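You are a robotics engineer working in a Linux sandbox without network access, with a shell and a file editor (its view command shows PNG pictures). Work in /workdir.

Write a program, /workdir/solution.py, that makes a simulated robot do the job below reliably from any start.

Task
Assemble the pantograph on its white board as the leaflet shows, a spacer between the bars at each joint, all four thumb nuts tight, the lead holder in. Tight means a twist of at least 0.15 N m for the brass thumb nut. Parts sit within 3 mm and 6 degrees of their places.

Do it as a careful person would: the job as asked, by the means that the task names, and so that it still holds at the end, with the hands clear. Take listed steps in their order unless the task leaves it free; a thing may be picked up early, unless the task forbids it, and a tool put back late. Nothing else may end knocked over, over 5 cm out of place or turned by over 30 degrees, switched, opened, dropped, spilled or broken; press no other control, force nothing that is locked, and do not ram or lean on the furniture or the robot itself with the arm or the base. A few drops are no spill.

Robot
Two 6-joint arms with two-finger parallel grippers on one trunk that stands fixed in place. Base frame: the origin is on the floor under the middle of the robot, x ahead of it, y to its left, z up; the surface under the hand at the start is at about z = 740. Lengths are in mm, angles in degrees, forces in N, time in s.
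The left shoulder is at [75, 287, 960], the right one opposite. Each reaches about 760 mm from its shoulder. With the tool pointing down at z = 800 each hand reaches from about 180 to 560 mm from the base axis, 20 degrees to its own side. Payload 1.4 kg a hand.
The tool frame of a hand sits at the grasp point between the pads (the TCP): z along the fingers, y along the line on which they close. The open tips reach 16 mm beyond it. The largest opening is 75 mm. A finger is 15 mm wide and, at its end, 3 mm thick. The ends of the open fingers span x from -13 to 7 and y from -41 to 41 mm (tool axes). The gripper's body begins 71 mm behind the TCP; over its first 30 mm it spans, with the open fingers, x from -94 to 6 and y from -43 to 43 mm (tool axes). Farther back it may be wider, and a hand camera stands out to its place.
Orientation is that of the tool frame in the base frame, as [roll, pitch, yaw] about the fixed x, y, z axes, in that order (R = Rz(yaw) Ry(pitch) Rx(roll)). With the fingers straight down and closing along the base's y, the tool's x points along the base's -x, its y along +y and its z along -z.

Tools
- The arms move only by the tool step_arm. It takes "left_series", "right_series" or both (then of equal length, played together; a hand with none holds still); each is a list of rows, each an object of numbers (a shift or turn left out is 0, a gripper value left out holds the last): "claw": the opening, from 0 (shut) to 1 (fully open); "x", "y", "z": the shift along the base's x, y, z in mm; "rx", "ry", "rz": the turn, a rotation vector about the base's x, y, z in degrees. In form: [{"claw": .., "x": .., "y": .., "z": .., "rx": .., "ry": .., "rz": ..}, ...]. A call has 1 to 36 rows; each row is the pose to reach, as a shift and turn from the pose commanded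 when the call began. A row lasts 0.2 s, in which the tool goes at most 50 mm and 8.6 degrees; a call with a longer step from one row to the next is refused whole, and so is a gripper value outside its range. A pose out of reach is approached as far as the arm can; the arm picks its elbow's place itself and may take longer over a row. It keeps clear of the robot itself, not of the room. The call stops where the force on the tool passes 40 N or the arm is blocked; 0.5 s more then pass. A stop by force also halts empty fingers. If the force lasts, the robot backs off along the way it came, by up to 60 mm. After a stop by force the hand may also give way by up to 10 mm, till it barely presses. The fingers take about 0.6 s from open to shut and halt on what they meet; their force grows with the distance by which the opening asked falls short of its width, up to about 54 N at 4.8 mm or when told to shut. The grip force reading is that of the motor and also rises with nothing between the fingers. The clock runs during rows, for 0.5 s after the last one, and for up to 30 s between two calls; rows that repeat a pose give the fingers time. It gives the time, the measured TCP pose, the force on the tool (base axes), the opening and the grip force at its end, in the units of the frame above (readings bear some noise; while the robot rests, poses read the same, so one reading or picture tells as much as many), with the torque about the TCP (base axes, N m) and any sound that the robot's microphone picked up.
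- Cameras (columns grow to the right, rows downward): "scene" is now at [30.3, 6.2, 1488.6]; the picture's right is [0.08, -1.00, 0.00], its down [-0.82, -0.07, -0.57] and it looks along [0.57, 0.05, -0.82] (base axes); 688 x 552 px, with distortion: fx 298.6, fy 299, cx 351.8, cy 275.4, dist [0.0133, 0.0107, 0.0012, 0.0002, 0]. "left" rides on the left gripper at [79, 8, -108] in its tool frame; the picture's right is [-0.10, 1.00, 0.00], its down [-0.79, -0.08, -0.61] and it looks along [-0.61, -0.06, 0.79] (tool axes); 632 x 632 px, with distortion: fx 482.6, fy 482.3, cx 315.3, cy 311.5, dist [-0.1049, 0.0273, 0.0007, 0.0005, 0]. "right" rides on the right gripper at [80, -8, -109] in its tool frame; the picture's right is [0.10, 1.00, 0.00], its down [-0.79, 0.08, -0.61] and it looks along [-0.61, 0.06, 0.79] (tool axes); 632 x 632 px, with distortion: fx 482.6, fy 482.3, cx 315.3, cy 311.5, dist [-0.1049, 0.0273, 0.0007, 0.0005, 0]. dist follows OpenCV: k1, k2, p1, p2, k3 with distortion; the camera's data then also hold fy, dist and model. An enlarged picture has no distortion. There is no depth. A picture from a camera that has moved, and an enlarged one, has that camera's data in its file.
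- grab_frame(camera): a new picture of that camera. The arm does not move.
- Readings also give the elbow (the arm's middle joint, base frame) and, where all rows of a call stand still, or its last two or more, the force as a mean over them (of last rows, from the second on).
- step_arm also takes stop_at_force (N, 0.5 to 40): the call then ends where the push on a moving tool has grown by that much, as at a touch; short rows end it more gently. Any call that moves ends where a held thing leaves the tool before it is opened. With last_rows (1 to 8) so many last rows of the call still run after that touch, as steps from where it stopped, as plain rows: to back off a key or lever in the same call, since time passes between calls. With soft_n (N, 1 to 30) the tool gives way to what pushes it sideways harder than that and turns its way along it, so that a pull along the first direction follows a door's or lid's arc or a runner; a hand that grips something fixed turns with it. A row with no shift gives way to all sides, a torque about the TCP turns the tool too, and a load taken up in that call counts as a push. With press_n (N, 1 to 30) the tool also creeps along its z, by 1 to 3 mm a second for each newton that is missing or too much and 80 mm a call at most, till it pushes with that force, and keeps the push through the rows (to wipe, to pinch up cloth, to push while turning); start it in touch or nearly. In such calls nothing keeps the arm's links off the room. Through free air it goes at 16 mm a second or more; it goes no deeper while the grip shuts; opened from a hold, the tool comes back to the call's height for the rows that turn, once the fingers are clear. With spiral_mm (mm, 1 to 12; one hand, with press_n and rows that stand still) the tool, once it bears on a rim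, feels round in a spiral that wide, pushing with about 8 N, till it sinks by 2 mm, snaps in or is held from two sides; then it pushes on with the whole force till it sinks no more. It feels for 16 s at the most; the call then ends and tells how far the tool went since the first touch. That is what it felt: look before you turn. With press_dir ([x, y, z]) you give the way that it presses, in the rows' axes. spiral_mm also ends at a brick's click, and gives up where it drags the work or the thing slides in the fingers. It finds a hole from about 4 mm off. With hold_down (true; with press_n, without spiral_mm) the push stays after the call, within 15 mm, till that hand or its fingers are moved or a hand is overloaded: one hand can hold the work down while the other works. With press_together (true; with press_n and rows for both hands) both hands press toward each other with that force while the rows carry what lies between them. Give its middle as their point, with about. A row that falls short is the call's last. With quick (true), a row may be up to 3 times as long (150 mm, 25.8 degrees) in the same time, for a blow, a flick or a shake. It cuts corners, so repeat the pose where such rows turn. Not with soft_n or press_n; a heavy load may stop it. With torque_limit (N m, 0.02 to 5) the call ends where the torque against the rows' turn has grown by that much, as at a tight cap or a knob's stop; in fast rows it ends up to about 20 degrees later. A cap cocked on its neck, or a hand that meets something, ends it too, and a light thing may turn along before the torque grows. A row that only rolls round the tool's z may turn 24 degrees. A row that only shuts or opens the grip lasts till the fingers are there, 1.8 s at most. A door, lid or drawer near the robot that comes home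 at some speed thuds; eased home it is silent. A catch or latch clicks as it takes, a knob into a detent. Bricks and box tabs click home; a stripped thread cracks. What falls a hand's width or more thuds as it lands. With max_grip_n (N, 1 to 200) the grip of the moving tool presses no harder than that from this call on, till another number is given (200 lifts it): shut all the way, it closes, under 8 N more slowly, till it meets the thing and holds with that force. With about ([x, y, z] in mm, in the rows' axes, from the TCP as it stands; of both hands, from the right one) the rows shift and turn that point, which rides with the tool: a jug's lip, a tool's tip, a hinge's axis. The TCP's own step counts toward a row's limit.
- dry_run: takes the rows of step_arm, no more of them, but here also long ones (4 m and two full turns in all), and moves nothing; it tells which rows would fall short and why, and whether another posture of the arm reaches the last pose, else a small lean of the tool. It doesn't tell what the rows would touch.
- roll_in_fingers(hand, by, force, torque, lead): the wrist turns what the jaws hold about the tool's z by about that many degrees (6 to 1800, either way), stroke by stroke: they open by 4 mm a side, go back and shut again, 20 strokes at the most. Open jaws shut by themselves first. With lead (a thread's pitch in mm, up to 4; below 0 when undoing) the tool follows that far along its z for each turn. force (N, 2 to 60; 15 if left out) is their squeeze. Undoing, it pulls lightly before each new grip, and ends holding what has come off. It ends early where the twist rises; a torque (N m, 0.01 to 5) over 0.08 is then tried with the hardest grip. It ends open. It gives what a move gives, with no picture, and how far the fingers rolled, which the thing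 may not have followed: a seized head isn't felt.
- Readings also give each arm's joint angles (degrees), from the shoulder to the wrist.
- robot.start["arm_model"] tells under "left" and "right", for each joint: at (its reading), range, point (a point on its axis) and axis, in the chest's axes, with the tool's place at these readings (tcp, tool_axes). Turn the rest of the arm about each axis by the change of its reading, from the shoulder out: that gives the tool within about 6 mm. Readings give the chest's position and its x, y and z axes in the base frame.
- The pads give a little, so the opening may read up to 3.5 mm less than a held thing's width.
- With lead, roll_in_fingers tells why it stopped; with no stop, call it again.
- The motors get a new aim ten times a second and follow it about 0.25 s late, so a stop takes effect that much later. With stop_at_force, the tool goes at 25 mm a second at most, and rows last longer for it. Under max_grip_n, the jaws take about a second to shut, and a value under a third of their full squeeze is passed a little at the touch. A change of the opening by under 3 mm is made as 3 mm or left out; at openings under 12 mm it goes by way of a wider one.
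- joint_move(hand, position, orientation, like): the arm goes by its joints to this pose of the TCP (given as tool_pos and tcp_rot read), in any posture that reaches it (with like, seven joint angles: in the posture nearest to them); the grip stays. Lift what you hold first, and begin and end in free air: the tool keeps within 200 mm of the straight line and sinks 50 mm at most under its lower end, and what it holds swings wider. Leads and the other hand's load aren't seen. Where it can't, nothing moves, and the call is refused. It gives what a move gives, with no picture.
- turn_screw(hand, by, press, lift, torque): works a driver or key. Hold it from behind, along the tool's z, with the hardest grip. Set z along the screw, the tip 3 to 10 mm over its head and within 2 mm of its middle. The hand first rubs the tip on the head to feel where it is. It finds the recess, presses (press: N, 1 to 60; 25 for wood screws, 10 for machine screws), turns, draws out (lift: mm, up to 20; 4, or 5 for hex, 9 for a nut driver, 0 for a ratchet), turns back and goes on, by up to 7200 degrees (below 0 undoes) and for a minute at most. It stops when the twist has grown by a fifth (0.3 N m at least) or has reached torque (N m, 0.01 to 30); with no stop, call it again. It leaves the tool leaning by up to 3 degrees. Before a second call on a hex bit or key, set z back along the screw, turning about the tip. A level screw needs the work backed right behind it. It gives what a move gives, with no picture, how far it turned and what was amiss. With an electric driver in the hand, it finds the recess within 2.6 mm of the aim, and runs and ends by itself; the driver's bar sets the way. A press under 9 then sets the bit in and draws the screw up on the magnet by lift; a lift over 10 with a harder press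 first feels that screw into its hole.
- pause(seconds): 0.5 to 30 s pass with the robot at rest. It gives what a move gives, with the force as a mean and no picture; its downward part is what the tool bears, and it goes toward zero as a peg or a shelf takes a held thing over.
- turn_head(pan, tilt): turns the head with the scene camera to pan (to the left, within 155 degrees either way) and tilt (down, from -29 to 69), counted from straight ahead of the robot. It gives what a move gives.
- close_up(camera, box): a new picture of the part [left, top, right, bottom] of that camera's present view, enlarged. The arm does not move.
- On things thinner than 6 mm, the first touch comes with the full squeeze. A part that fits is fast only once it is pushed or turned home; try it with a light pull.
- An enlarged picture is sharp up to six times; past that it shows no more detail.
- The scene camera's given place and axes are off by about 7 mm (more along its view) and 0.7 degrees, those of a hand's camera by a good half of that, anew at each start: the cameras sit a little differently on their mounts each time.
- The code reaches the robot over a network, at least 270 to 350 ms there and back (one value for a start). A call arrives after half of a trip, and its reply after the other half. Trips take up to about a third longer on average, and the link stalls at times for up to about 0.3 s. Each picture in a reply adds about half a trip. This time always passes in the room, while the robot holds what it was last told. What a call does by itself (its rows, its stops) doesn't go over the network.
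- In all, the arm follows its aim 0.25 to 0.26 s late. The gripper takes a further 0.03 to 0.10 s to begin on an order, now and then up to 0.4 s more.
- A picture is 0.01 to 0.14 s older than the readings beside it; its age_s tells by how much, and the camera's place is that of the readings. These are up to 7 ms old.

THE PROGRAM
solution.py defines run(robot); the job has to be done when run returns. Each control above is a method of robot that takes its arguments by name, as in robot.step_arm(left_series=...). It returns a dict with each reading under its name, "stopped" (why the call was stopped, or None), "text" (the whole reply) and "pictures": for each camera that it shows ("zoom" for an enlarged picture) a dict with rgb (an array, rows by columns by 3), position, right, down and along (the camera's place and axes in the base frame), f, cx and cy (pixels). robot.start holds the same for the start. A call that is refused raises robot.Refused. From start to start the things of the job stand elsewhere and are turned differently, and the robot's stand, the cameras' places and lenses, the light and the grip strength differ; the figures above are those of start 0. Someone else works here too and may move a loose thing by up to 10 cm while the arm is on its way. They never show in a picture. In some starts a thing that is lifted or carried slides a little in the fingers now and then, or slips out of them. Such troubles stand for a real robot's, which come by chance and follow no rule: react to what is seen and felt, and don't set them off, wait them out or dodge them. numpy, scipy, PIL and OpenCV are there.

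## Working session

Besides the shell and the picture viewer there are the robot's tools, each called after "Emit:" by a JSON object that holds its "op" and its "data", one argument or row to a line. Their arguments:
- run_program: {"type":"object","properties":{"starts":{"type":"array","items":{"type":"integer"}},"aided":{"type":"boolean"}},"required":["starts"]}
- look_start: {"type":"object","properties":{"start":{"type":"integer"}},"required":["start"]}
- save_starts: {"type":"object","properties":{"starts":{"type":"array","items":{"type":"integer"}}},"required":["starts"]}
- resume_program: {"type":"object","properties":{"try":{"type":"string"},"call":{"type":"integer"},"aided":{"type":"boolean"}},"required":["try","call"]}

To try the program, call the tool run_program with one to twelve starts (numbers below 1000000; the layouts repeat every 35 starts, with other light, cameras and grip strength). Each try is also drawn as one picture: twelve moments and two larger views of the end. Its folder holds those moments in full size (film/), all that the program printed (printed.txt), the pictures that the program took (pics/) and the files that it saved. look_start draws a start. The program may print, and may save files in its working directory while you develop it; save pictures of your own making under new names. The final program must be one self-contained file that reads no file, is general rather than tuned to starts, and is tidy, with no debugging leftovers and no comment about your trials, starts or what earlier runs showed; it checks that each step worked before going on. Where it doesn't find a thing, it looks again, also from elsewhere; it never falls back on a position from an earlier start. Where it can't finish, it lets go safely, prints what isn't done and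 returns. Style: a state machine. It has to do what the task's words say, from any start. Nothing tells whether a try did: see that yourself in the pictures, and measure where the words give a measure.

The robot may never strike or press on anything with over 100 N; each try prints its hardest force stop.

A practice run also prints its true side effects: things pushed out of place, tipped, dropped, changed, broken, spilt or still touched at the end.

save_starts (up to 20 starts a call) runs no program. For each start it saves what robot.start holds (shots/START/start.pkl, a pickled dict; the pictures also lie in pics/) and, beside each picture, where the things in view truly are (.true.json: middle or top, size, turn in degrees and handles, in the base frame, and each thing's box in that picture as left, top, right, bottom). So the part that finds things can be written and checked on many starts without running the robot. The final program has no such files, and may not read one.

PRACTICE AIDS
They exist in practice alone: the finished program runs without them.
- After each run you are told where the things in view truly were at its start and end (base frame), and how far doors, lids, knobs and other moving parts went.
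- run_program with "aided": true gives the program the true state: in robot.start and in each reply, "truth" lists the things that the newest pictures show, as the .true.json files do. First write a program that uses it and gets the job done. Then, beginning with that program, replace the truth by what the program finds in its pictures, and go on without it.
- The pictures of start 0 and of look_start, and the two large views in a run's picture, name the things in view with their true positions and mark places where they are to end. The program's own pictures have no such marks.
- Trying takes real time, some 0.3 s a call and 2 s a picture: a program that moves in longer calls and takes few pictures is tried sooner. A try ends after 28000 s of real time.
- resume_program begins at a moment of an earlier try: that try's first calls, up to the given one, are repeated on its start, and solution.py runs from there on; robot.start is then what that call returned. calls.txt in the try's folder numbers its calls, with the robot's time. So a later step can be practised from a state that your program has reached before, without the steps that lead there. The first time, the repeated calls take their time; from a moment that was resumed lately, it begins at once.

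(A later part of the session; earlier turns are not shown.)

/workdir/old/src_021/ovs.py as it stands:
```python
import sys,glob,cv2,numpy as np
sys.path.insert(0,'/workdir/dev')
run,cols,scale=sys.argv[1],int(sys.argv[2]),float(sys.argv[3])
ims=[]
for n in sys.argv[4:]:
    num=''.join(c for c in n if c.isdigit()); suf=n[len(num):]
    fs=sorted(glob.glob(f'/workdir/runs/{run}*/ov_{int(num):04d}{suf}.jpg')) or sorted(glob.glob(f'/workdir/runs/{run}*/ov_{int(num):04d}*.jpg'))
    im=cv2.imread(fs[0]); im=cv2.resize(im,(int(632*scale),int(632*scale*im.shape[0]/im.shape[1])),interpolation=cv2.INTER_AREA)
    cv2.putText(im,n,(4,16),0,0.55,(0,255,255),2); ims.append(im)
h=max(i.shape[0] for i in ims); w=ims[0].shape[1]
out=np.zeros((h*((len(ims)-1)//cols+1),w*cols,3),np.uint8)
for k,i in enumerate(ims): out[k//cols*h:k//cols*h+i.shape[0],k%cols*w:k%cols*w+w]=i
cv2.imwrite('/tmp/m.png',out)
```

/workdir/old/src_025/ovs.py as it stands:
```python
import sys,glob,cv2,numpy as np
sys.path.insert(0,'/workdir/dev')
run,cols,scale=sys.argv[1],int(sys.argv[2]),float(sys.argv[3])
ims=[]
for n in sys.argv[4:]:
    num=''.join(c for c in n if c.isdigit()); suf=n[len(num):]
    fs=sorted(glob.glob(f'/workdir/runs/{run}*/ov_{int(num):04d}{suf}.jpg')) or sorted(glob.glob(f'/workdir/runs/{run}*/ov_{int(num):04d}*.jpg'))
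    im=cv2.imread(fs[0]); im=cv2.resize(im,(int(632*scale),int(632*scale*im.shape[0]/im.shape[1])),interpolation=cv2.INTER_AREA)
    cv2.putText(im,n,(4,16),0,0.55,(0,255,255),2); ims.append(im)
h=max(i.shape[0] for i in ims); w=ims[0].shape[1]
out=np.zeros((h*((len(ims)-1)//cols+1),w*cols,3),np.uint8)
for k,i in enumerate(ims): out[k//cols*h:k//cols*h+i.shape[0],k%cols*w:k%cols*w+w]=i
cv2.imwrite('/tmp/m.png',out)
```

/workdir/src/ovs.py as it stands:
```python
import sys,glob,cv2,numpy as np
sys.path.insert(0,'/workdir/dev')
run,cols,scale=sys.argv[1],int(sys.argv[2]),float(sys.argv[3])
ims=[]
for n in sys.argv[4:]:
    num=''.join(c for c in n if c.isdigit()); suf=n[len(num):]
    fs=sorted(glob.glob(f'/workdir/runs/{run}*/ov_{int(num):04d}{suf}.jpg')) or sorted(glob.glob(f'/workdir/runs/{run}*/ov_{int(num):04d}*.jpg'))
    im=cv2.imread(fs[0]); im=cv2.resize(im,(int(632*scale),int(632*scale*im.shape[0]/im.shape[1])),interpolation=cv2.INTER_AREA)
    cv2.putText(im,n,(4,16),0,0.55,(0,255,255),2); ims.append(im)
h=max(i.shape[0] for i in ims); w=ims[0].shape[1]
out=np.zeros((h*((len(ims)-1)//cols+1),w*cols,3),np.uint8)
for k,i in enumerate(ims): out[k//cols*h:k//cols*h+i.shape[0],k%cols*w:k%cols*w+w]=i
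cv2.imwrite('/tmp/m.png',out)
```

```bash
cd /workdir; grep -vE "line|board|== |settle|step" runs/025_start83/log.txt | awk -F'[][ ]' '$2>=300' | cut -c1-190 | tail -50; grep "seen spacer" runs/025_start83/log.txt | head -24 | cut -c1-150
```

```text
[454 944s]   seen spacer 0.89 [ 518.  -251.2  760.1] 0.15 0.01 False
[454 944s] FETCH spacer on the tracer joint right cost 1.92 at [ 518.  -251.2  760.1] lean 35.13 width 20 skew 0 slack 0.0 roll -0.0
[456 948s] loose spacer [-11.1  -6.5  -0.1   0.   -0.   -0. ] 0.2 237 truth [528.0, -240.0, 759.0] tilt 0 yaw -90.0 d [-13.2 -11.9   0. ] mytilt 0.1
[458 951s]   seen spacer 0.38 [ 661.9 -307.9  749.8] 53.64 -87.98 False
[458 951s]   seen spacer 0.33 [ 661.7 -230.2  752. ] 0.02 -0.13 False
[458 951s]   seen spacer 0.33 [ 625.6 -195.5  757.6] 38.47 0.57 False
[458 951s]   seen spacer 0.32 [ 782.8 -220.7  750.1] 87.44 -95.37 False
[458 951s]   seen spacer 0.26 [ 565.1 -259.1  759.4] 69.83 33.67 False
[458 951s]   seen spacer 0.22 [ 735.3 -219.1  743. ] 0.06 0.12 False
[458 951s]   seen spacer 0.17 [ 805.8 -214.2  743. ] 0.02 -0.04 False
[458 951s] TROUBLE FETCH the spacer is not where it was
[464 959s]   seen spacer 0.8 [ 520.5 -245.6  760. ] 0.09 -0.05 False
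[466 970s]   seen spacer 0.78 [ 546.4 -248.7  752. ] 0.01 -0.02 False
[466 970s] FETCH spacer on the tracer joint right cost 1.93 at [ 546.4 -248.7  752. ] lean 35.0 width 20 skew 0 slack 0.0 roll -0.0
[468 974s] loose spacer [ 9.2  8.3  0.9 -0.   0.   0. ] 0.07 237 truth [528.0, -240.0, 759.0] tilt 0 yaw -90.0 d [35.5  5.4 -7.1] mytilt 0.0
[470 976s]   seen spacer 0.58 [711.2  -4.7 749.5] 48.2 -0.91 False
[470 976s]   seen spacer 0.53 [657.8 -17.9 758. ] 28.23 90.11 False
[470 976s]   seen spacer 0.51 [571.9 171.3 762.5] 0.07 -0.09 False
[470 976s]   seen spacer 0.5 [552.  154.4 759. ] 0.04 -0.0 False
[470 976s]   seen spacer 0.39 [552.9  63.7 767.8] 18.49 50.45 False
[470 976s]   seen spacer 0.27 [ 510.7 -143.2  763.5] 41.79 58.43 False
[470 976s]   seen spacer 0.22 [503.9 -69.7 752. ] 0.01 -0.01 False
[472 982s]   seen spacer 0.55 [718.4  -4.1 751.7] 50.89 -2.25 False
[472 982s]   seen spacer 0.51 [559.5  60.1 770.6] 41.37 55.73 False
[472 982s]   seen spacer 0.46 [720.  356.1 749.7] 38.61 0.07 False
[472 982s]   seen spacer 0.38 [ 679.  -149.6  758.2] 42.84 0.24 False
[472 982s]   seen spacer 0.34 [639.7 106.2 764.4] 38.95 87.65 False
[472 982s]   seen spacer 0.23 [620.6 -61.3 752. ] 0.03 -0.0 False
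[472 982s]   seen spacer 0.13 [ 622.5 -166.7  752. ] 0.0 0.04 False
[472 982s] TROUBLE SEEK no spacer is to be found that can be taken to its place
[478 991s]   seen spacer 0.8 [ 520.5 -245.6  760. ] 0.09 -0.05 False
[480 1004s]   seen spacer 0.55 [605.4 456.5 758.5] 8.33 30.42 False
[480 1004s]   seen spacer 0.53 [587.6 308.8 752.5] 11.88 84.15 False
[480 1004s]   seen spacer 0.53 [562.6 303.1 746.2] 20.13 90.73 False
[480 1004s]   seen spacer 0.48 [567.  455.6 758.7] 9.16 89.98 False
[480 1004s]   seen spacer 0.35 [565.2  47.9 763.9] 32.06 89.76 False
[480 1004s]   seen spacer 0.34 [ 682.8 -154.9  752. ] 0.0 -0.0 False
[480 1004s]   seen spacer 0.29 [ 742.4 -172.1  744.8] 7.75 120.79 False
[480 1004s] TROUBLE SEEK no spacer is to be found that can be taken to its place
[486 1012s]   seen spacer 0.8 [ 520.5 -245.6  760. ] 0.09 -0.05 False
[488 1022s]   seen spacer 0.56 [586.9 328.3 759.2] 56.71 -87.91 False
[488 1022s]   seen spacer 0.43 [599.  327.1 758.7] 52.39 -90.15 True
[488 1022s]   seen spacer 0.39 [653.8 573.3 759.4] 70.62 90.16 False
[488 1022s]   seen spacer 0.33 [486.1 479.9 770. ] 0.01 0.79 False
[488 1022s]   seen spacer 0.27 [503.  543.9 777.4] 76.3 89.62 False
[488 1022s]   seen spacer 0.25 [573.4 550.3 770. ] 0.01 -0.06 False
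[488 1022s]   seen spacer 0.2 [594.4 479.9 770. ] 0.01 0.08 False
[488 1022s] TROUBLE SEEK no spacer is to be found that can be taken to its place
[488 1022s] STOPPED
[488 1022s] END ['spacer on the tracer joint', 'short pale bar from left to tracer', 'long blue bar from top to pencil', 'thumb nut on the top joint', 'thumb nut on the left joint', 'thumb n
[8 10s]   seen spacer 0.85 [ 520.4 -245.6  760. ] 0.09 -0.04 False
[8 10s]   seen spacer 0.82 [520.4 -80.6 760. ] 0.08 -0.02 False
[8 10s]   seen spacer 0.81 [ 520.4 -190.6  760. ] 0.07 0.01 False
[8 10s]   seen spacer 0.8 [ 520.4 -135.6  760. ] 0.07 -0.01 False
[403 834s]   seen spacer 0.85 [617.2 137.5 764.7] 19.72 51.98 False
[403 834s]   seen spacer 0.55 [713.4   0.1 747.7] 29.99 24.32 False
[403 834s]   seen spacer 0.34 [509.3 -84.3 761.6] 51.67 -91.03 False
[403 834s]   seen spacer 0.34 [ 502.  -149.8  758. ] 41.0 170.87 False
[403 834s]   seen spacer 0.17 [ 746.9 -159.9  750.4] 70.0 90.0 False
[407 841s]   seen spacer 0.84 [ 507.6 -197.7  760. ] 0.04 0.14 False
[433 891s]   seen spacer 0.56 [563.6  80.4 781.8] 2.32 -29.94 True
[433 891s]   seen spacer 0.42 [690.5 166.  748.9] 43.34 0.24 False
[433 891s]   seen spacer 0.37 [648.7 146.3 783.9] 48.05 -36.2 False
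[433 891s]   seen spacer 0.33 [616.3 181.7 766.4] 68.67 56.24 False
[433 891s]   seen spacer 0.33 [495.9 161.1 759. ] 0.01 0.77 False
[433 891s]   seen spacer 0.31 [553.5 224.3 766.4] 68.68 55.87 False
[433 891s]   seen spacer 0.28 [610.1 191.  766.4] 68.92 55.86 False
[436 904s]   seen spacer 0.73 [ 551.1 -248.7  752. ] 0.01 -0.02 False
[442 911s]   seen spacer 0.8 [ 520.5 -245.6  760. ] 0.08 -0.04 False
[446 925s]   seen spacer 0.49 [ 622.4 -207.5  757.4] 38.4 0.95 False
[446 925s]   seen spacer 0.46 [ 665.5 -224.7  755.9] 25.97 4.16 False
[446 925s]   seen spacer 0.37 [664.3 -77.8 757. ] 33.88 0.25 False
[446 925s]   seen spacer 0.36 [ 715.1 -191.3  749.7] 51.9 -171.69 False
[446 925s]   seen spacer 0.34 [ 715.3 -191.3  749.7] 51.93 -171.8 False
```

```bash
cd /workdir; grep -vE "line|board|settle|step|sight|== (CH|CA|IN|FE)" runs/025_start84/log.txt | awk -F'[][ ]' '$2>=85' | awk '!/seen/ || $5+$6+0>0.5' | cut -c1-190 | head -90
```

```text
[85 240s] load red tracer pivot [-1.6  0.4  2.1 -0.1  3.2 -2.4] 0.83 298 truth [384.0, 148.0, 831.0] tilt 0 yaw 92.0 d [ 2.7  3.5 -1.9] mytilt 3.3
[85 240s] CARRY True [389.9 137.6 759. ] lean 23.22
[87 243s] load red tracer pivot [-0.   0.   0.1  0.   0.  -0.1] 0.83 300 truth [382.0, 147.0, 829.0] tilt 3 yaw 91.0 d [ 2.8  2.5 -1.3] mytilt 0.2
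[94 257s]   pressed [ 1.6  1.2 -2.   0.1 -0.2 -0.1] F[-0.7, -1.1, 3.2] T[-0.06, 0.06, -0.02] gap 4.2
[98 261s] mounted red tracer pivot [-0.   1.1 -1.1 -1.   0.6 -0. ] 0.81 340 truth [385.0, 149.0, 773.0] tilt 0 yaw 91.0 d [ 1.2  1.5 -0.6] mytilt 1.2
[98 261s] FETCH black pivot in the top pocket right cost 2.6 at [ 477.6 -291.6  758. ] lean 47.93 width 6 skew 0 slack 0.0 roll -0.0
[100 267s] loose black pivot [-1.5  5.7 -1.5  0.   0.  -2.4] 0.76 446 truth [472.0, -281.0, 772.0] tilt 0 yaw 101.0 d [-3.8  6.  -1. ] mytilt 0.1
[103 273s] gripped 4.1 [0.5 0.5 0.4 0.  0.  0.1]
[105 274s] load black pivot [-0.3  0.1  0.4  0.  -0.1 -0. ] 0.72 332 truth [471.0, -280.0, 829.0] tilt 0 yaw 100.0 d [-3.6  5.5 -1.2] mytilt 0.2
[105 274s] CARRY True [571.3 138.7 759. ] lean 47.86
[107 280s] load black pivot [-0.1 -0.   0.2  0.  -0.  -0. ] 0.7 331 truth [564.0, 148.0, 831.0] tilt 0 yaw 91.0 d [ 1.1  2.2 -0.6] mytilt 0.2
[114 292s]   pressed [ 2.6  1.8 -1.1  0.6 -0.4 -0.2] F[1.6, 1.5, 1.6] T[-0.08, 0.06, 0.05] gap 4.3
[118 296s] mounted black pivot [ 0.3  1.1  0.4 -0.1  0.1 -0.1] 0.65 347 truth [566.0, 150.0, 773.0] tilt 0 yaw 90.0 d [0.3 0.1 0.9] mytilt 0.1
[118 296s] FETCH black pivot in the left pocket right cost 12.52 at [ 682.8 -269.1  750. ] lean 40.07 width 20 skew 0 slack 0.0 roll -0.0
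[120 306s] loose black pivot [-2.1  1.2 -1.   0.1  0.1  0.1] 0.79 365 truth [689.0, -250.0, 750.0] tilt 90 yaw -123.0 d [-4. -0. -1.] mytilt 90.0
[123 311s] gripped 19.0 [ 1.  -0.5  0.9  0.  -0.2  0.1]
[125 314s] load black pivot [ 0.1 -0.2  0.4  0.  -0.  -0.1] 0.7 159 truth [688.0, -251.0, 813.0] tilt 90 yaw -63.0 d [-4.   0.7 -0. ] mytilt 90.0
[125 314s] CARRY False [462.9  46.7 766. ] lean 39.98
[127 319s] load black pivot [-0.6 -0.   1.6 -0.   1.9 -0.3] 0.9 154 truth [473.0, 61.0, 814.0] tilt 90 yaw -133.0 d [-1.  -1.5  0.4] mytilt 92.2
[127 319s] CARRY False [462.9  46.7 766. ] lean 41.86
[129 321s] load black pivot [ 0.  0.  0. -0.  0.  0.] 0.9 154 truth [473.0, 58.0, 814.0] tilt 89 yaw -5.0 d [-2.5  0.5  0.2] mytilt 90.3
[129 321s] == LAY_DOWN real 775 cpu 111
[135 332s] FETCH black pivot in the left pocket left cost 7.13 at [462.9  46.7 766. ] lean 0.0 width 20 skew 0 slack 0.0 roll 0.0
[138 345s] loose black pivot [ 2.4  0.  -1.5  0.  -0.  -0.3] 0.76 334 truth [474.0, 60.0, 766.0] tilt 90 yaw 154.0 d [ 0.1 -1.2 -1.5] mytilt 90.0
[141 351s] gripped 19.0 [-0.8  0.2 -0.7  0.2  0.  -0.1]
[143 352s] load black pivot [-1.  -0.1 -0.1  0.   0.2 -0.1] 0.74 272 truth [474.0, 60.0, 815.0] tilt 90 yaw -8.0 d [ 1.2 -0.8 -1.7] mytilt 90.1
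[143 352s] CARRY False [408.6 351.  759. ] lean 0.23
[145 358s] load black pivot [-0.1 -0.   0.  -0.   0.2 -0.1] 0.93 272 truth [402.0, 348.0, 817.0] tilt 90 yaw -162.0 d [-1.  -0.9 -2.8] mytilt 90.2
[145 358s] == LAY_DOWN real 833 cpu 113
[151 369s] FETCH black pivot in the left pocket left cost 2.66 at [408.6 351.  759. ] lean 44.0 width 6 skew 0 slack 0.0 roll 0.0
[153 376s] loose black pivot [ 0.6  4.6 -1.   0.1 -0.   0.1] 0.81 378 truth [403.0, 349.0, 759.0] tilt 90 yaw 82.0 d [ 0.1  2.7 -1. ] mytilt 90.1
[156 382s] gripped 4.0 [ 0.2 -0.4  0.3  0.  -0.1 -0. ]
[158 383s] load black pivot [-0.9  0.1 -0.7 -0.1  0.  -0.1] 0.86 29 truth [402.0, 349.0, 815.0] tilt 90 yaw 163.0 d [0.3 4.  0.4] mytilt 90.1
[158 383s] CARRY True [480.8 199.9 759. ] lean 46.0
[160 388s] load black pivot [ 0.  -0.  -0.1 -0.   0.1 -0. ] 0.86 29 truth [476.0, 212.0, 829.0] tilt 1 yaw -90.0 d [ 0.1 -1.8 -0.5] mytilt 0.5
[167 401s]   pressed [-0.2 -1.   2.7 -0.8  0.4  0.3] F[-1.8, 1.6, 3.5] T[0.09, 0.0, 0.02] gap 4.0
[171 405s] mounted black pivot [-0.3  0.1  3.  -0.1 -0.8 -0.3] 0.96 135 truth [475.0, 210.0, 773.0] tilt 0 yaw -90.0 d [0.4 0.1 3.5] mytilt 0.8
[171 405s] FETCH black pivot in the right pocket right cost 17.07 at [ 677.6 -181.4  750. ] lean 44.05 width 6 skew -8 slack 3.0 roll -0.34
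[174 422s] loose black pivot [1.2 0.6 0.1 0.  0.  6.4] 0.44 93 truth [685.0, -165.0, 750.0] tilt 90 yaw -65.0 d [-0.1  4.5  0.1] mytilt 90.0
[176 424s] TROUBLE FETCH the black pivot is not where it was
[176 424s] == RECOVER real 982 cpu 133
[176 424s] == SURVEY real 982 cpu 133
[182 443s]   seen lead holder 0.73 [ 631.4 -208.6  834. ] 0.0 -2.14 False
[182 443s]   seen thumb nut 0.93 [410.7 -88.1 757.5] 0.09 -0.16 False
[182 443s]   seen black pivot 0.81 [ 677.5 -181.2  750. ] 89.9 24.87 False
[182 443s]   seen spacer 0.86 [490.4 -90.6 760. ] 0.06 -0.07 False
[182 443s]   seen spacer 0.85 [ 488.6 -145.8  760. ] 0.02 -0.01 False
[182 443s]   seen spacer 0.82 [ 486.7 -200.9  760. ] 0.04 -0.02 False
[182 443s]   seen spacer 0.78 [ 484.8 -255.9  760. ] 0.04 -0.03 False
[182 443s] == SEEK real 1037 cpu 142
[189 492s]   seen black pivot 0.62 [ 685.1 -184.7  749. ] 0.05 -3.37 False
[189 492s] == SEEK real 1195 cpu 231
[196 567s]   seen black pivot 0.64 [ 602.  -215.1  775.7] 74.72 96.13 False
[196 567s]   seen black pivot 0.56 [ 462.8 -194.9  764.2] 71.38 -29.08 False
[196 567s] TROUBLE SEEK no black pivot is to be found that can be taken to its place
[196 567s] == RECOVER real 1319 cpu 272
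[196 567s] == SURVEY real 1319 cpu 272
[202 585s]   seen black pivot 0.8 [ 677.5 -181.2  750. ] 89.9 24.85 False
[202 585s] FETCH black pivot in the right pocket right cost 9.77 at [ 602.  -215.1  775.7] lean 31.13 width 6 skew 0 slack 0.0 roll 0.24
[204 603s] loose black pivot [ 6.1  7.6 -0.4 -2.2  0.9 -3.4] 0.14 360 truth [685.0, -165.0, 750.0] tilt 90 yaw -65.0 d [-84.1 -19.4  28.7] mytilt 76.8
[206 605s]   seen black pivot 0.87 [ 676.4 -180.1  749.9] 89.92 25.43 False
[206 605s] FETCH black pivot in the right pocket right cost 18.97 at [ 676.4 -180.1  749.9] lean 39.71 width 6 skew 8 slack 3.0 roll -0.34
[208 615s] loose black pivot [5.4 3.4 0.4 0.  0.  7.5] 0.88 50 truth [685.0, -165.0, 750.0] tilt 90 yaw -65.0 d [2.6 4.7 0.3] mytilt 89.9
[208 615s] FETCH black pivot in the right pocket right cost 19.87 at [ 681.8 -176.6  750.3] lean 47.51 width 6 skew -8 slack 3.0 roll -0.34
[210 619s] loose black pivot [-5.9 -1.9 -0.5  0.   0.  -4.6] 0.36 176 truth [685.0, -165.0, 750.0] tilt 90 yaw -65.0 d [-2.8  1.8 -0.2] mytilt 89.9
[212 621s] TROUBLE FETCH the black pivot is not where it was
[212 621s] == RECOVER real 1411 cpu 290
[212 621s] == SURVEY real 1411 cpu 290
[218 631s]   seen thumb nut 0.93 [ 409.6 -143.4  757.5] 0.1 0.2 False
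[218 631s]   seen black pivot 0.82 [ 677.6 -181.2  750. ] 89.93 24.83 False
[218 631s] == SEEK real 1442 cpu 296
[220 645s]   seen black pivot 0.63 [ 664.4 -182.9  759. ] 90.04 21.92 False
[220 645s] FETCH black pivot in the right pocket right cost 19.29 at [ 664.4 -182.9  759. ] lean 47.43 width 6 skew -24 slack 3.0 roll -0.34
[222 663s] loose black pivot [1.2 6.7 0.1 0.  0.  3.3] 0.48 324 truth [685.0, -165.0, 750.0] tilt 90 yaw -65.0 d [-12.7   3.6   9. ] mytilt 90.0
[224 666s]   seen black pivot 0.6 [ 728.  -220.1  749. ] 0.32 -5.1 False
[224 666s] FETCH black pivot in the right pocket right cost 3.48 at [ 728.  -220.1  749. ] lean 47.89 width 6 skew 0 slack 0.0 roll -0.01
[225 682s] TROUBLE FETCH the part slipped out of the fingers
[225 682s] == RECOVER real 1532 cpu 325
[227 685s] == SURVEY real 1535 cpu 325
[233 691s]   seen lead holder 0.72 [ 668.2 -203.4  834. ] 0.0 0.05 False
[233 691s]   seen thumb nut 0.92 [ 445.4 -257.9  757.5] 0.11 0.05 False
[233 691s]   seen thumb nut 0.92 [445.4 -92.2 757.5] 0.1 0.12 False
[233 691s]   seen thumb nut 0.91 [ 445.4 -147.4  757.5] 0.1 0.05 False
[233 691s]   seen thumb nut 0.91 [ 445.4 -202.6  757.5] 0.12 0.15 False
[233 691s]   seen black pivot 0.73 [ 709.7 -186.4  750. ] 90.05 -0.16 False
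[233 691s]   seen spacer 0.86 [525.4 -91.7 760. ] 0.04 0.04 False
[233 691s]   seen spacer 0.84 [ 525.5 -147.   760. ] 0.03 -0.04 False
[233 691s]   seen spacer 0.83 [ 525.7 -202.   760. ] 0.05 -0.05 False
[233 691s]   seen spacer 0.78 [ 525.8 -257.1  760. ] 0.03 -0.02 False
[233 691s] == SEEK real 1559 cpu 331
```

View /workdir/runs/025_start84/film.png

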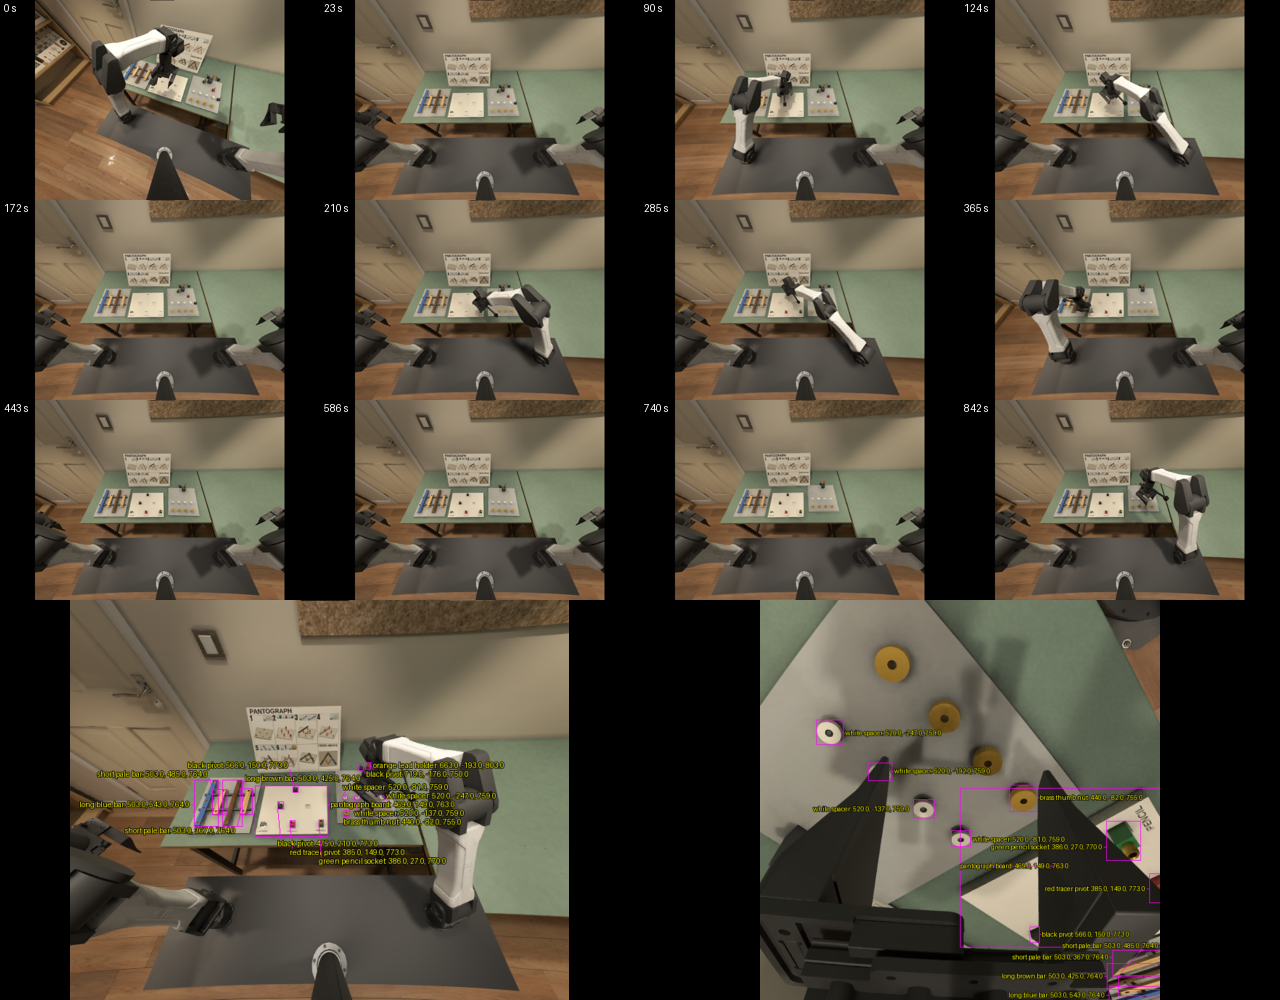

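```bash
cd /workdir; awk '$1>=171 && $1<=177 || $1>=218 && $1<=227' runs/025_start84/raw.txt | cut -c1-200; python3 src/ovs.py 025_start84 3 0.6 174 208 210 220 222 189; ls runs/025_start84/pics | awk -F_ '$1>=172 && $1<=226' | grep png | tr '\n' ' '
```

```text
171 405.2 close_up {'camera': 'left', 'box': [201, 186, 445, 430]}
172 414.7 step_arm {'left_series': 20} [169.9, 545.7, 980.6] [177.5, 12.4, -116.8] [0.6, 0.5, 0.5] [0.01, -0.03, 0.03] 18.0 0.1
173 421.6 step_arm {'right_series': 30} [694.3, -155.9, 828.3] [-153.5, 36.8, -146.2] [4.2, 1.4, 0.2] [-0.01, 0.02, -0.02] 18.0 0.1
174 421.6 close_up {'camera': 'right', 'box': [217, 0, 611, 394]}
175 423.9 step_arm {'right_series': 4} [652.3, -169.2, 816.5] [-157.0, 24.6, -148.0] [-1.4, -0.4, 0.2] [0.01, -0.04, 0.0] 74.6 0.1
176 423.9 grab_frame {'camera': 'right'}
177 443.0 step_arm {'right_series': 31} [175.4, -517.1, 980.1] [-177.3, 10.5, 119.4] [0.9, -2.2, 1.0] [-0.04, 0.01, -0.01] 74.6 0.0
218 631.1 close_up {'camera': 'scene', 'box': [226, 211, 394, 346]}
219 644.6 step_arm {'right_series': 22} [525.9, -176.1, 880.5] [-178.8, 6.3, -165.5] [-2.9, -0.4, -0.5] [0.03, -0.01, -0.02] 74.8 0.1
220 644.6 grab_frame {'camera': 'right'}
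221 662.6 step_arm {'right_series': 11} [681.8, -157.0, 836.8] [-151.6, 40.5, -162.8] [1.3, 0.5, -0.5] [0.0, 0.05, 0.01] 18.3 0.0
222 662.6 close_up {'camera': 'right', 'box': [189, 0, 592, 403]}
223 665.5 step_arm {'right_series': 7} [619.3, -181.0, 818.7] [-150.4, 22.5, -162.3] [-0.5, -1.1, -0.5] [0.02, -0.02, 0.0] 74.8 0.0
224 665.5 grab_frame {'camera': 'right'}
225 682.1 step_arm {'right_series': 12} [703.7, -199.5, 831.4] [-174.1, 41.8, -164.5] [2.0, 0.4, -0.3] [0.05, 0.02, -0.02] 17.6 0.0
226 683.4 step_arm {'right_series': 2} [703.6, -199.2, 831.3] [-174.2, 41.8, -164.6] [0.8, 0.4, -0.7] [0.01, -0.03, -0.02] 17.6 0.1
227 684.6 step_arm {'right_series': 1} [703.3, -198.6, 830.9] [-174.2, 41.8, -164.6] [0.1, -0.2, -0.3] [-0.01, -0.01, 0.01] 29.6 0.1
172_zoom.png 181_zoom.png 186_zoom.png 189_zoom.png 190_left.png 192_left.png 194_left.png 200_zoom.png 204_zoom.png 206_right.png 209_scene.png 210_zoom.png 211_zoom.png 212_zoom.png 213_zoom.png 215_right.png 218_right.png 221_left.png 225_right.png 
```

View /tmp/m.png

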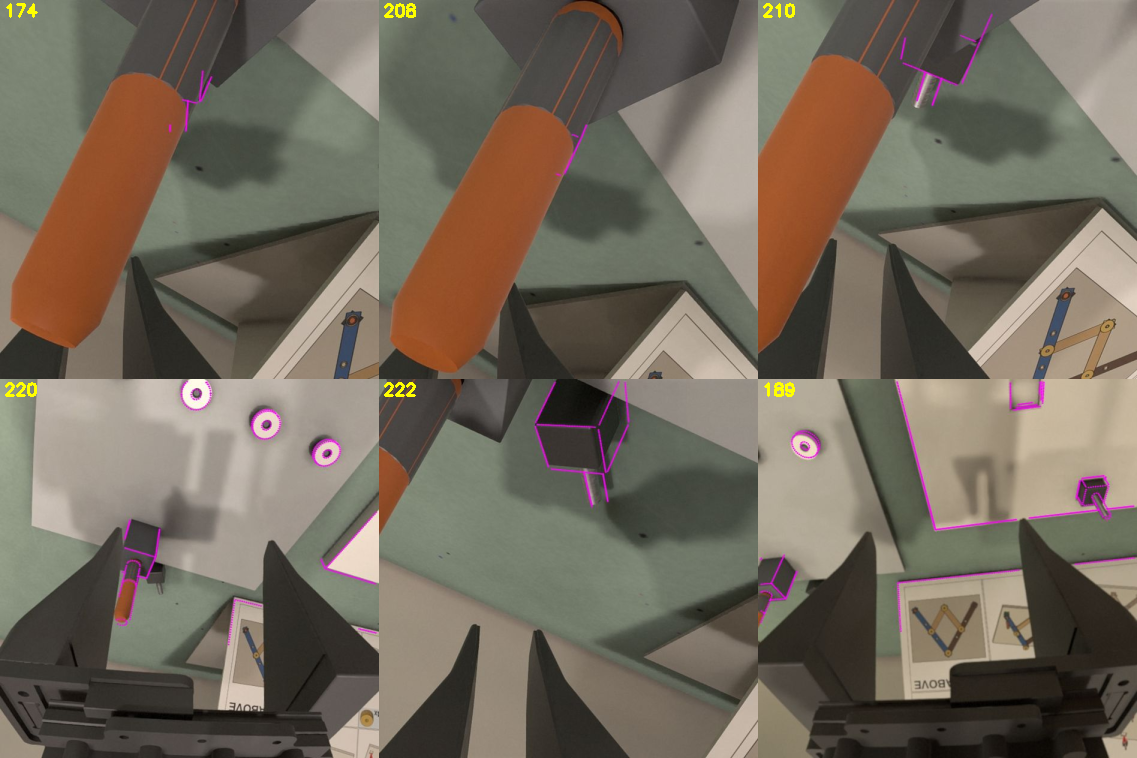

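```bash
cd /workdir; grep -vE "line|board|settle|step|sight|== (CH|CA|IN|FE)" runs/025_start97/log.txt | awk -F'[][ ]' '$2>=74 && $2<=92 || $2>=195' | awk '!/seen/ || $5+$6+0>0.5' | cut -c1-190 | head -70; awk '$1>=249 && $1<=263' runs/025_start97/raw.txt | cut -c1-200
```

```text
[75 202s] mounted green pencil socket [ 0.5 -0.4  0.1 -0.  -0.2 -0. ] 0.79 362 truth [410.0, -34.0, 770.0] tilt 0 yaw -174.0 d [ 0.6 -0.3  0.6] mytilt 0.2
[75 202s] FETCH red tracer pivot in the tracer pocket right cost 1.0 at [ 620.5 -177.   758. ] lean 28.11 width 6 skew 0 slack 0.0 roll -0.0
[77 212s] loose red tracer pivot [ 5.1 -0.9 -1.5  0.   0.  -1.5] 0.81 448 truth [619.0, -181.0, 772.0] tilt 0 yaw -159.0 d [ 5.1  1.1 -1. ] mytilt 0.1
[83 222s] gripped 0.0 [-1.4  0.2 -1.7 -0.2  0.1  0. ]
[84 224s] TROUBLE FETCH the fingers missed the red tracer pivot
[84 224s] == RECOVER real 525 cpu 80
[86 226s] == SURVEY real 528 cpu 80
[92 233s] FETCH black pivot in the top pocket right cost 1.82 at [ 514.8 -206.6  758. ] lean 44.1 width 6 skew 0 slack 0.0 roll -0.0
[200 459s] FETCH red tracer pivot in the tracer pocket left cost 6.28 at [495.5  -0.8 766. ] lean 48.0 width 6 skew 0 slack 0.0 roll 0.0
[203 473s] loose red tracer pivot [ 2.  -6.7  0.3 -0.  -0.  -0.3] 0.86 377 truth [489.0, 3.0, 766.0] tilt 90 yaw 116.0 d [-0.7  1.4  0.3] mytilt 90.0
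[206 479s] gripped 4.2 [-1.2 -0.7 -0.1 -0.1  0.2 -0.1]
[208 481s] load red tracer pivot [-0.4 -0.1 -0.2  0.1 -0.1  0.1] 0.92 38 truth [488.0, 1.0, 813.0] tilt 90 yaw 89.0 d [-0.7  1.2  0.8] mytilt 90.2
[208 481s] CARRY False [458.7 200.5 765. ] lean 42.15
[210 486s] load red tracer pivot [-0.1  0.1 -0.  -0.1 -0.2  0. ] 0.92 36 truth [455.0, 193.0, 828.0] tilt 1 yaw -116.0 d [-0.3  4.2 -0. ] mytilt 0.6
[210 486s] == LAY_DOWN real 1064 cpu 135
[216 497s] FETCH red tracer pivot in the tracer pocket left cost 0.06 at [458.7 200.5 765. ] lean 0.0 width 6 skew 0 slack 0.0 roll 0.0
[218 500s] loose red tracer pivot [ 1.4 -0.5 -0.1 -0.   0.   2. ] 0.65 445 truth [457.0, 194.0, 779.0] tilt 0 yaw -117.0 d [-1.1  4.6  0.4] mytilt 0.0
[221 506s] gripped 4.3 [ 0.8 -0.7  0.9  0.3 -0.1  0.1]
[223 507s] load red tracer pivot [-0.1  0.1  1.   0.3 -2.7  1.4] 0.8 284 truth [458.0, 194.0, 826.0] tilt 0 yaw -116.0 d [-1.2  4.2 -0.7] mytilt 2.9
[223 507s] CARRY True [400.9  89.2 759. ] lean 2.74
[225 513s] load red tracer pivot [-0.2 -0.1  0.7  0.  -0.1  0. ] 0.73 284 truth [398.0, 85.0, 828.0] tilt 2 yaw 5.0 d [-0.7  2.1 -2. ] mytilt 0.1
[239 536s]   pressed [ 1.6  2.1 -1.5 -0.1  0.1  0.4] F[0.8, -0.8, 3.9] T[0.03, -0.04, 0.02] gap 4.3
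[243 540s] mounted red tracer pivot [ 0.7  0.3 -0.1 -0.4 -0.3  0.4] 0.72 344 truth [397.0, 87.0, 773.0] tilt 0 yaw 6.0 d [1.  0.8 0.4] mytilt 0.5
[243 540s] FETCH black pivot in the right pocket right cost 12.77 at [ 672.8 -109.9  751.5] lean 40.08 width 20 skew 16 slack 3.0 roll -0.0
[246 556s] loose black pivot [ 4.5 -0.5 -3.   0.  -0.  -3.7] 0.79 366 truth [685.0, -121.0, 750.0] tilt 90 yaw -118.0 d [ 5.   3.3 -1.5] mytilt 89.9
[246 556s] FETCH black pivot in the right pocket right cost 15.24 at [ 677.3 -110.4  748.5] lean 40.04 width 47.0 skew -24 slack 3.0 roll -0.0
[248 562s] loose black pivot [ 4.5  2.8  0.4  0.  -0.   0.3] 0.75 406 truth [685.0, -121.0, 750.0] tilt 90 yaw -118.0 d [ 9.5  6.2 -1.1] mytilt 89.9
[253 570s] gripped 45.9 [-0.7  0.   0.   0.1  0.1  0.3]
[255 573s] load black pivot [ 0.5 -0.1  0.4 -0.  -0.  -0. ] 0.2 356 truth [642.0, -134.0, 781.0] tilt 97 yaw -118.0 d [15.1  8.3  0.1] mytilt 94.0
[255 573s] == RECOVER real 1253 cpu 147
[258 579s] TROUBLE RECOVER the right arm was stopped: stopped in row 3 (right hand): the force on the tool passed its limit at 40 N (the readings are from after the stop); the commanded pose
[258 579s] == RECOVER real 1263 cpu 147
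[260 583s] TROUBLE RECOVER the right arm was stopped: stopped in row 3 (right hand): the force on the tool passed its limit at 40 N (the readings are from after the stop); the commanded pose
[260 583s] == RECOVER real 1272 cpu 147
[262 589s] TROUBLE RECOVER the right arm was stopped: stopped in row 9 (right hand): the force on the tool passed its limit at 40 N (the readings are from after the stop); the commanded pose
[262 589s] == RECOVER real 1286 cpu 147
[266 597s] == SURVEY real 1299 cpu 147
[272 605s]   seen black pivot 0.8 [ 672.7 -113.6  751.5] 89.93 -28.35 False
[272 605s] == SEEK real 1326 cpu 153
[274 618s]   seen black pivot 0.65 [ 673.5 -114.8  750. ] 89.93 -30.41 False
[274 618s] FETCH black pivot in the right pocket right cost 14.72 at [ 673.5 -114.8  750. ] lean 40.03 width 47.0 skew -16 slack 3.0 roll -0.0
[276 634s] loose black pivot [ 6.4  6.5 -0.9 -0.  -0.1  1.9] 0.63 409 truth [685.0, -124.0, 750.0] tilt 90 yaw -119.0 d [ 5.7  5.7 -0.9] mytilt 89.9
[276 634s] FETCH black pivot in the right pocket right cost 15.82 at [ 679.8 -108.3  749.1] lean 40.01 width 47.0 skew -24 slack 3.0 roll -0.0
[278 640s] loose black pivot [ 1.7  0.6 -0.8 -0.  -0.  -0.1] 0.64 395 truth [685.0, -124.0, 750.0] tilt 90 yaw -119.0 d [ 7.4  6.3 -1.7] mytilt 89.8
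[283 648s] gripped 45.8 [-0.3  0.8 -0.2  0.2 -0.1  0.1]
[285 651s] load black pivot [-0.3 -0.4  0.5  0.  -0.  -0.1] 0.21 353 truth [646.0, -136.0, 798.0] tilt 96 yaw -118.0 d [ 8.3  7.5 -2.4] mytilt 93.3
[285 651s] == RECOVER real 1400 cpu 170
[289 660s] == SURVEY real 1413 cpu 170
[295 668s]   seen black pivot 0.77 [ 666.6 -112.5  759. ] 89.95 -28.27 False
[295 668s]   seen spacer 0.85 [ 485.2 -121.7  760. ] 0.05 0.01 False
[295 668s]   seen spacer 0.84 [ 484.7 -176.7  760. ] 0.03 0.02 False
[295 668s]   seen spacer 0.82 [ 484.2 -231.6  760. ] 0.06 -0.01 False
[295 668s]   seen spacer 0.79 [ 483.8 -286.6  760. ] 0.08 -0.05 False
[295 668s] FETCH black pivot in the right pocket right cost 13.49 at [ 666.6 -112.5  759. ] lean 44.05 width 20 skew 0 slack 0.0 roll 0.0
[297 686s] loose black pivot [10.3 -1.3  0.4  0.  -0.  -0.2] 0.36 338 truth [686.0, -125.0, 750.0] tilt 90 yaw -119.0 d [1.8 1.2 9.4] mytilt 89.9
[299 688s]   seen black pivot 0.55 [ 775.8 -420.3  750. ] 89.87 36.67 False
[299 688s]   seen black pivot 0.53 [ 777.1 -421.9  750. ] 89.91 36.33 False
[299 688s] TROUBLE FETCH the black pivot is not where it was
[299 688s] == RECOVER real 1485 cpu 193
[299 688s] == SURVEY real 1485 cpu 193
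[305 710s]   seen black pivot 0.75 [ 666.5 -112.5  759. ] 89.97 -28.05 False
[305 710s] == SEEK real 1526 cpu 199
[307 724s]   seen black pivot 0.58 [ 673.4 -116.   752. ] 90.0 77.23 False
[307 724s] FETCH black pivot in the right pocket right cost 13.97 at [ 673.4 -116.   752. ] lean 48.03 width 47.0 skew 8 slack 3.0 roll 0.0
[309 743s] loose black pivot [ 4.4  6.1  1.6 -0.   0.   8.5] 0.46 358 truth [686.0, -125.0, 750.0] tilt 90 yaw -119.0 d [-9.1 26.5  3.6] mytilt 90.0
[311 746s] TROUBLE FETCH the black pivot is not where it was
[311 746s] == RECOVER real 1589 cpu 215
[311 746s] STOPPED
[311 746s] END ['black pivot in the right pocket', 'long brown bar from anchor to top', 'short pale bar from tracer to right', 'spacer on the top joint', 'spacer on the left joint', 'spacer 
249 564.1 step_arm {'right_series': 3} [658.4, -121.5, 777.3] [179.4, 34.2, -142.8] [-2.0, -1.4, 0.2] [0.09, -0.02, -0.02] 59.4 0.0
250 566.2 step_arm {'right_series': 6} [690.6, -114.1, 770.0] [-175.6, 42.2, -139.7] [0.0, 0.2, 1.4] [0.0, 0.02, -0.01] 59.4 0.2
251 567.4 step_arm {'right_series': 2} [689.5, -113.8, 764.7] [-176.0, 41.9, -139.6] [-7.0, -1.3, 1.6] [0.02, -0.02, 0.0] 59.4 0.0
252 568.6 step_arm {'right_series': 2} [688.2, -115.0, 764.9] [-176.2, 41.9, -139.6] [5.3, 0.9, 1.6] [0.03, 0.12, 0.05] 59.4 0.1
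253 570.4 step_arm {'right_series': 1} [688.2, -115.0, 765.1] [-176.0, 41.9, -139.4] [-3.6, -1.8, 1.7] [-0.03, -0.06, 0.01] 45.9 53.7
254 573.0 step_arm {'right_series': 8} [652.7, -125.7, 797.4] [178.9, 33.1, -142.6] [-14.8, -3.4, -2.7] [0.02, -0.01, 0.0] 45.9 54.1
255 573.0 close_up {'camera': 'right', 'box': [210, 133, 512, 435]}
256 575.2 step_arm {'right_series': 3} [621.0, -134.0, 782.7] [175.6, 25.5, -144.3] [2.1, 0.2, -1.0] [-0.02, 0.02, 0.03] 45.9 54.1
257 577.7 step_arm {'right_series': 8} [650.7, -125.6, 794.3] [179.0, 32.5, -142.5] [-25.7, -6.9, -2.9] [0.03, -0.01, -0.03] 45.9 53.9
258 579.0 step_arm {'right_series': 10} [641.3, -128.3, 776.3] [177.7, 29.9, -143.2] [-18.5, -5.7, 3.2] [-0.09, -0.03, 0.0] 45.9 53.7
259 581.6 step_arm {'right_series': 6} [599.1, -140.0, 787.3] [173.7, 20.9, -145.0] [-3.9, -1.4, 0.3] [0.03, -0.01, 0.02] 45.9 54.1
260 583.0 step_arm {'right_series': 9} [587.4, -142.4, 777.6] [172.5, 17.6, -145.2] [-2.0, -0.7, -0.6] [0.02, 0.03, 0.05] 45.9 54.5
261 585.3 step_arm {'right_series': 7} [538.6, -154.5, 792.5] [168.6, 7.1, -146.0] [-0.9, 0.4, -0.5] [-0.01, -0.01, -0.01] 45.9 54.2
262 588.7 step_arm {'right_series': 11} [623.8, -132.6, 771.7] [175.7, 26.0, -144.4] [1.1, 0.2, -2.4] [-0.04, 0.07, -0.01] 45.8 53.8
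263 590.4 step_arm {'right_series': 4} [584.7, -141.8, 784.8] [172.5, 18.3, -145.4] [5.4, 1.1, -0.1] [-0.01, -0.04, 0.01] 45.8 54.0
```

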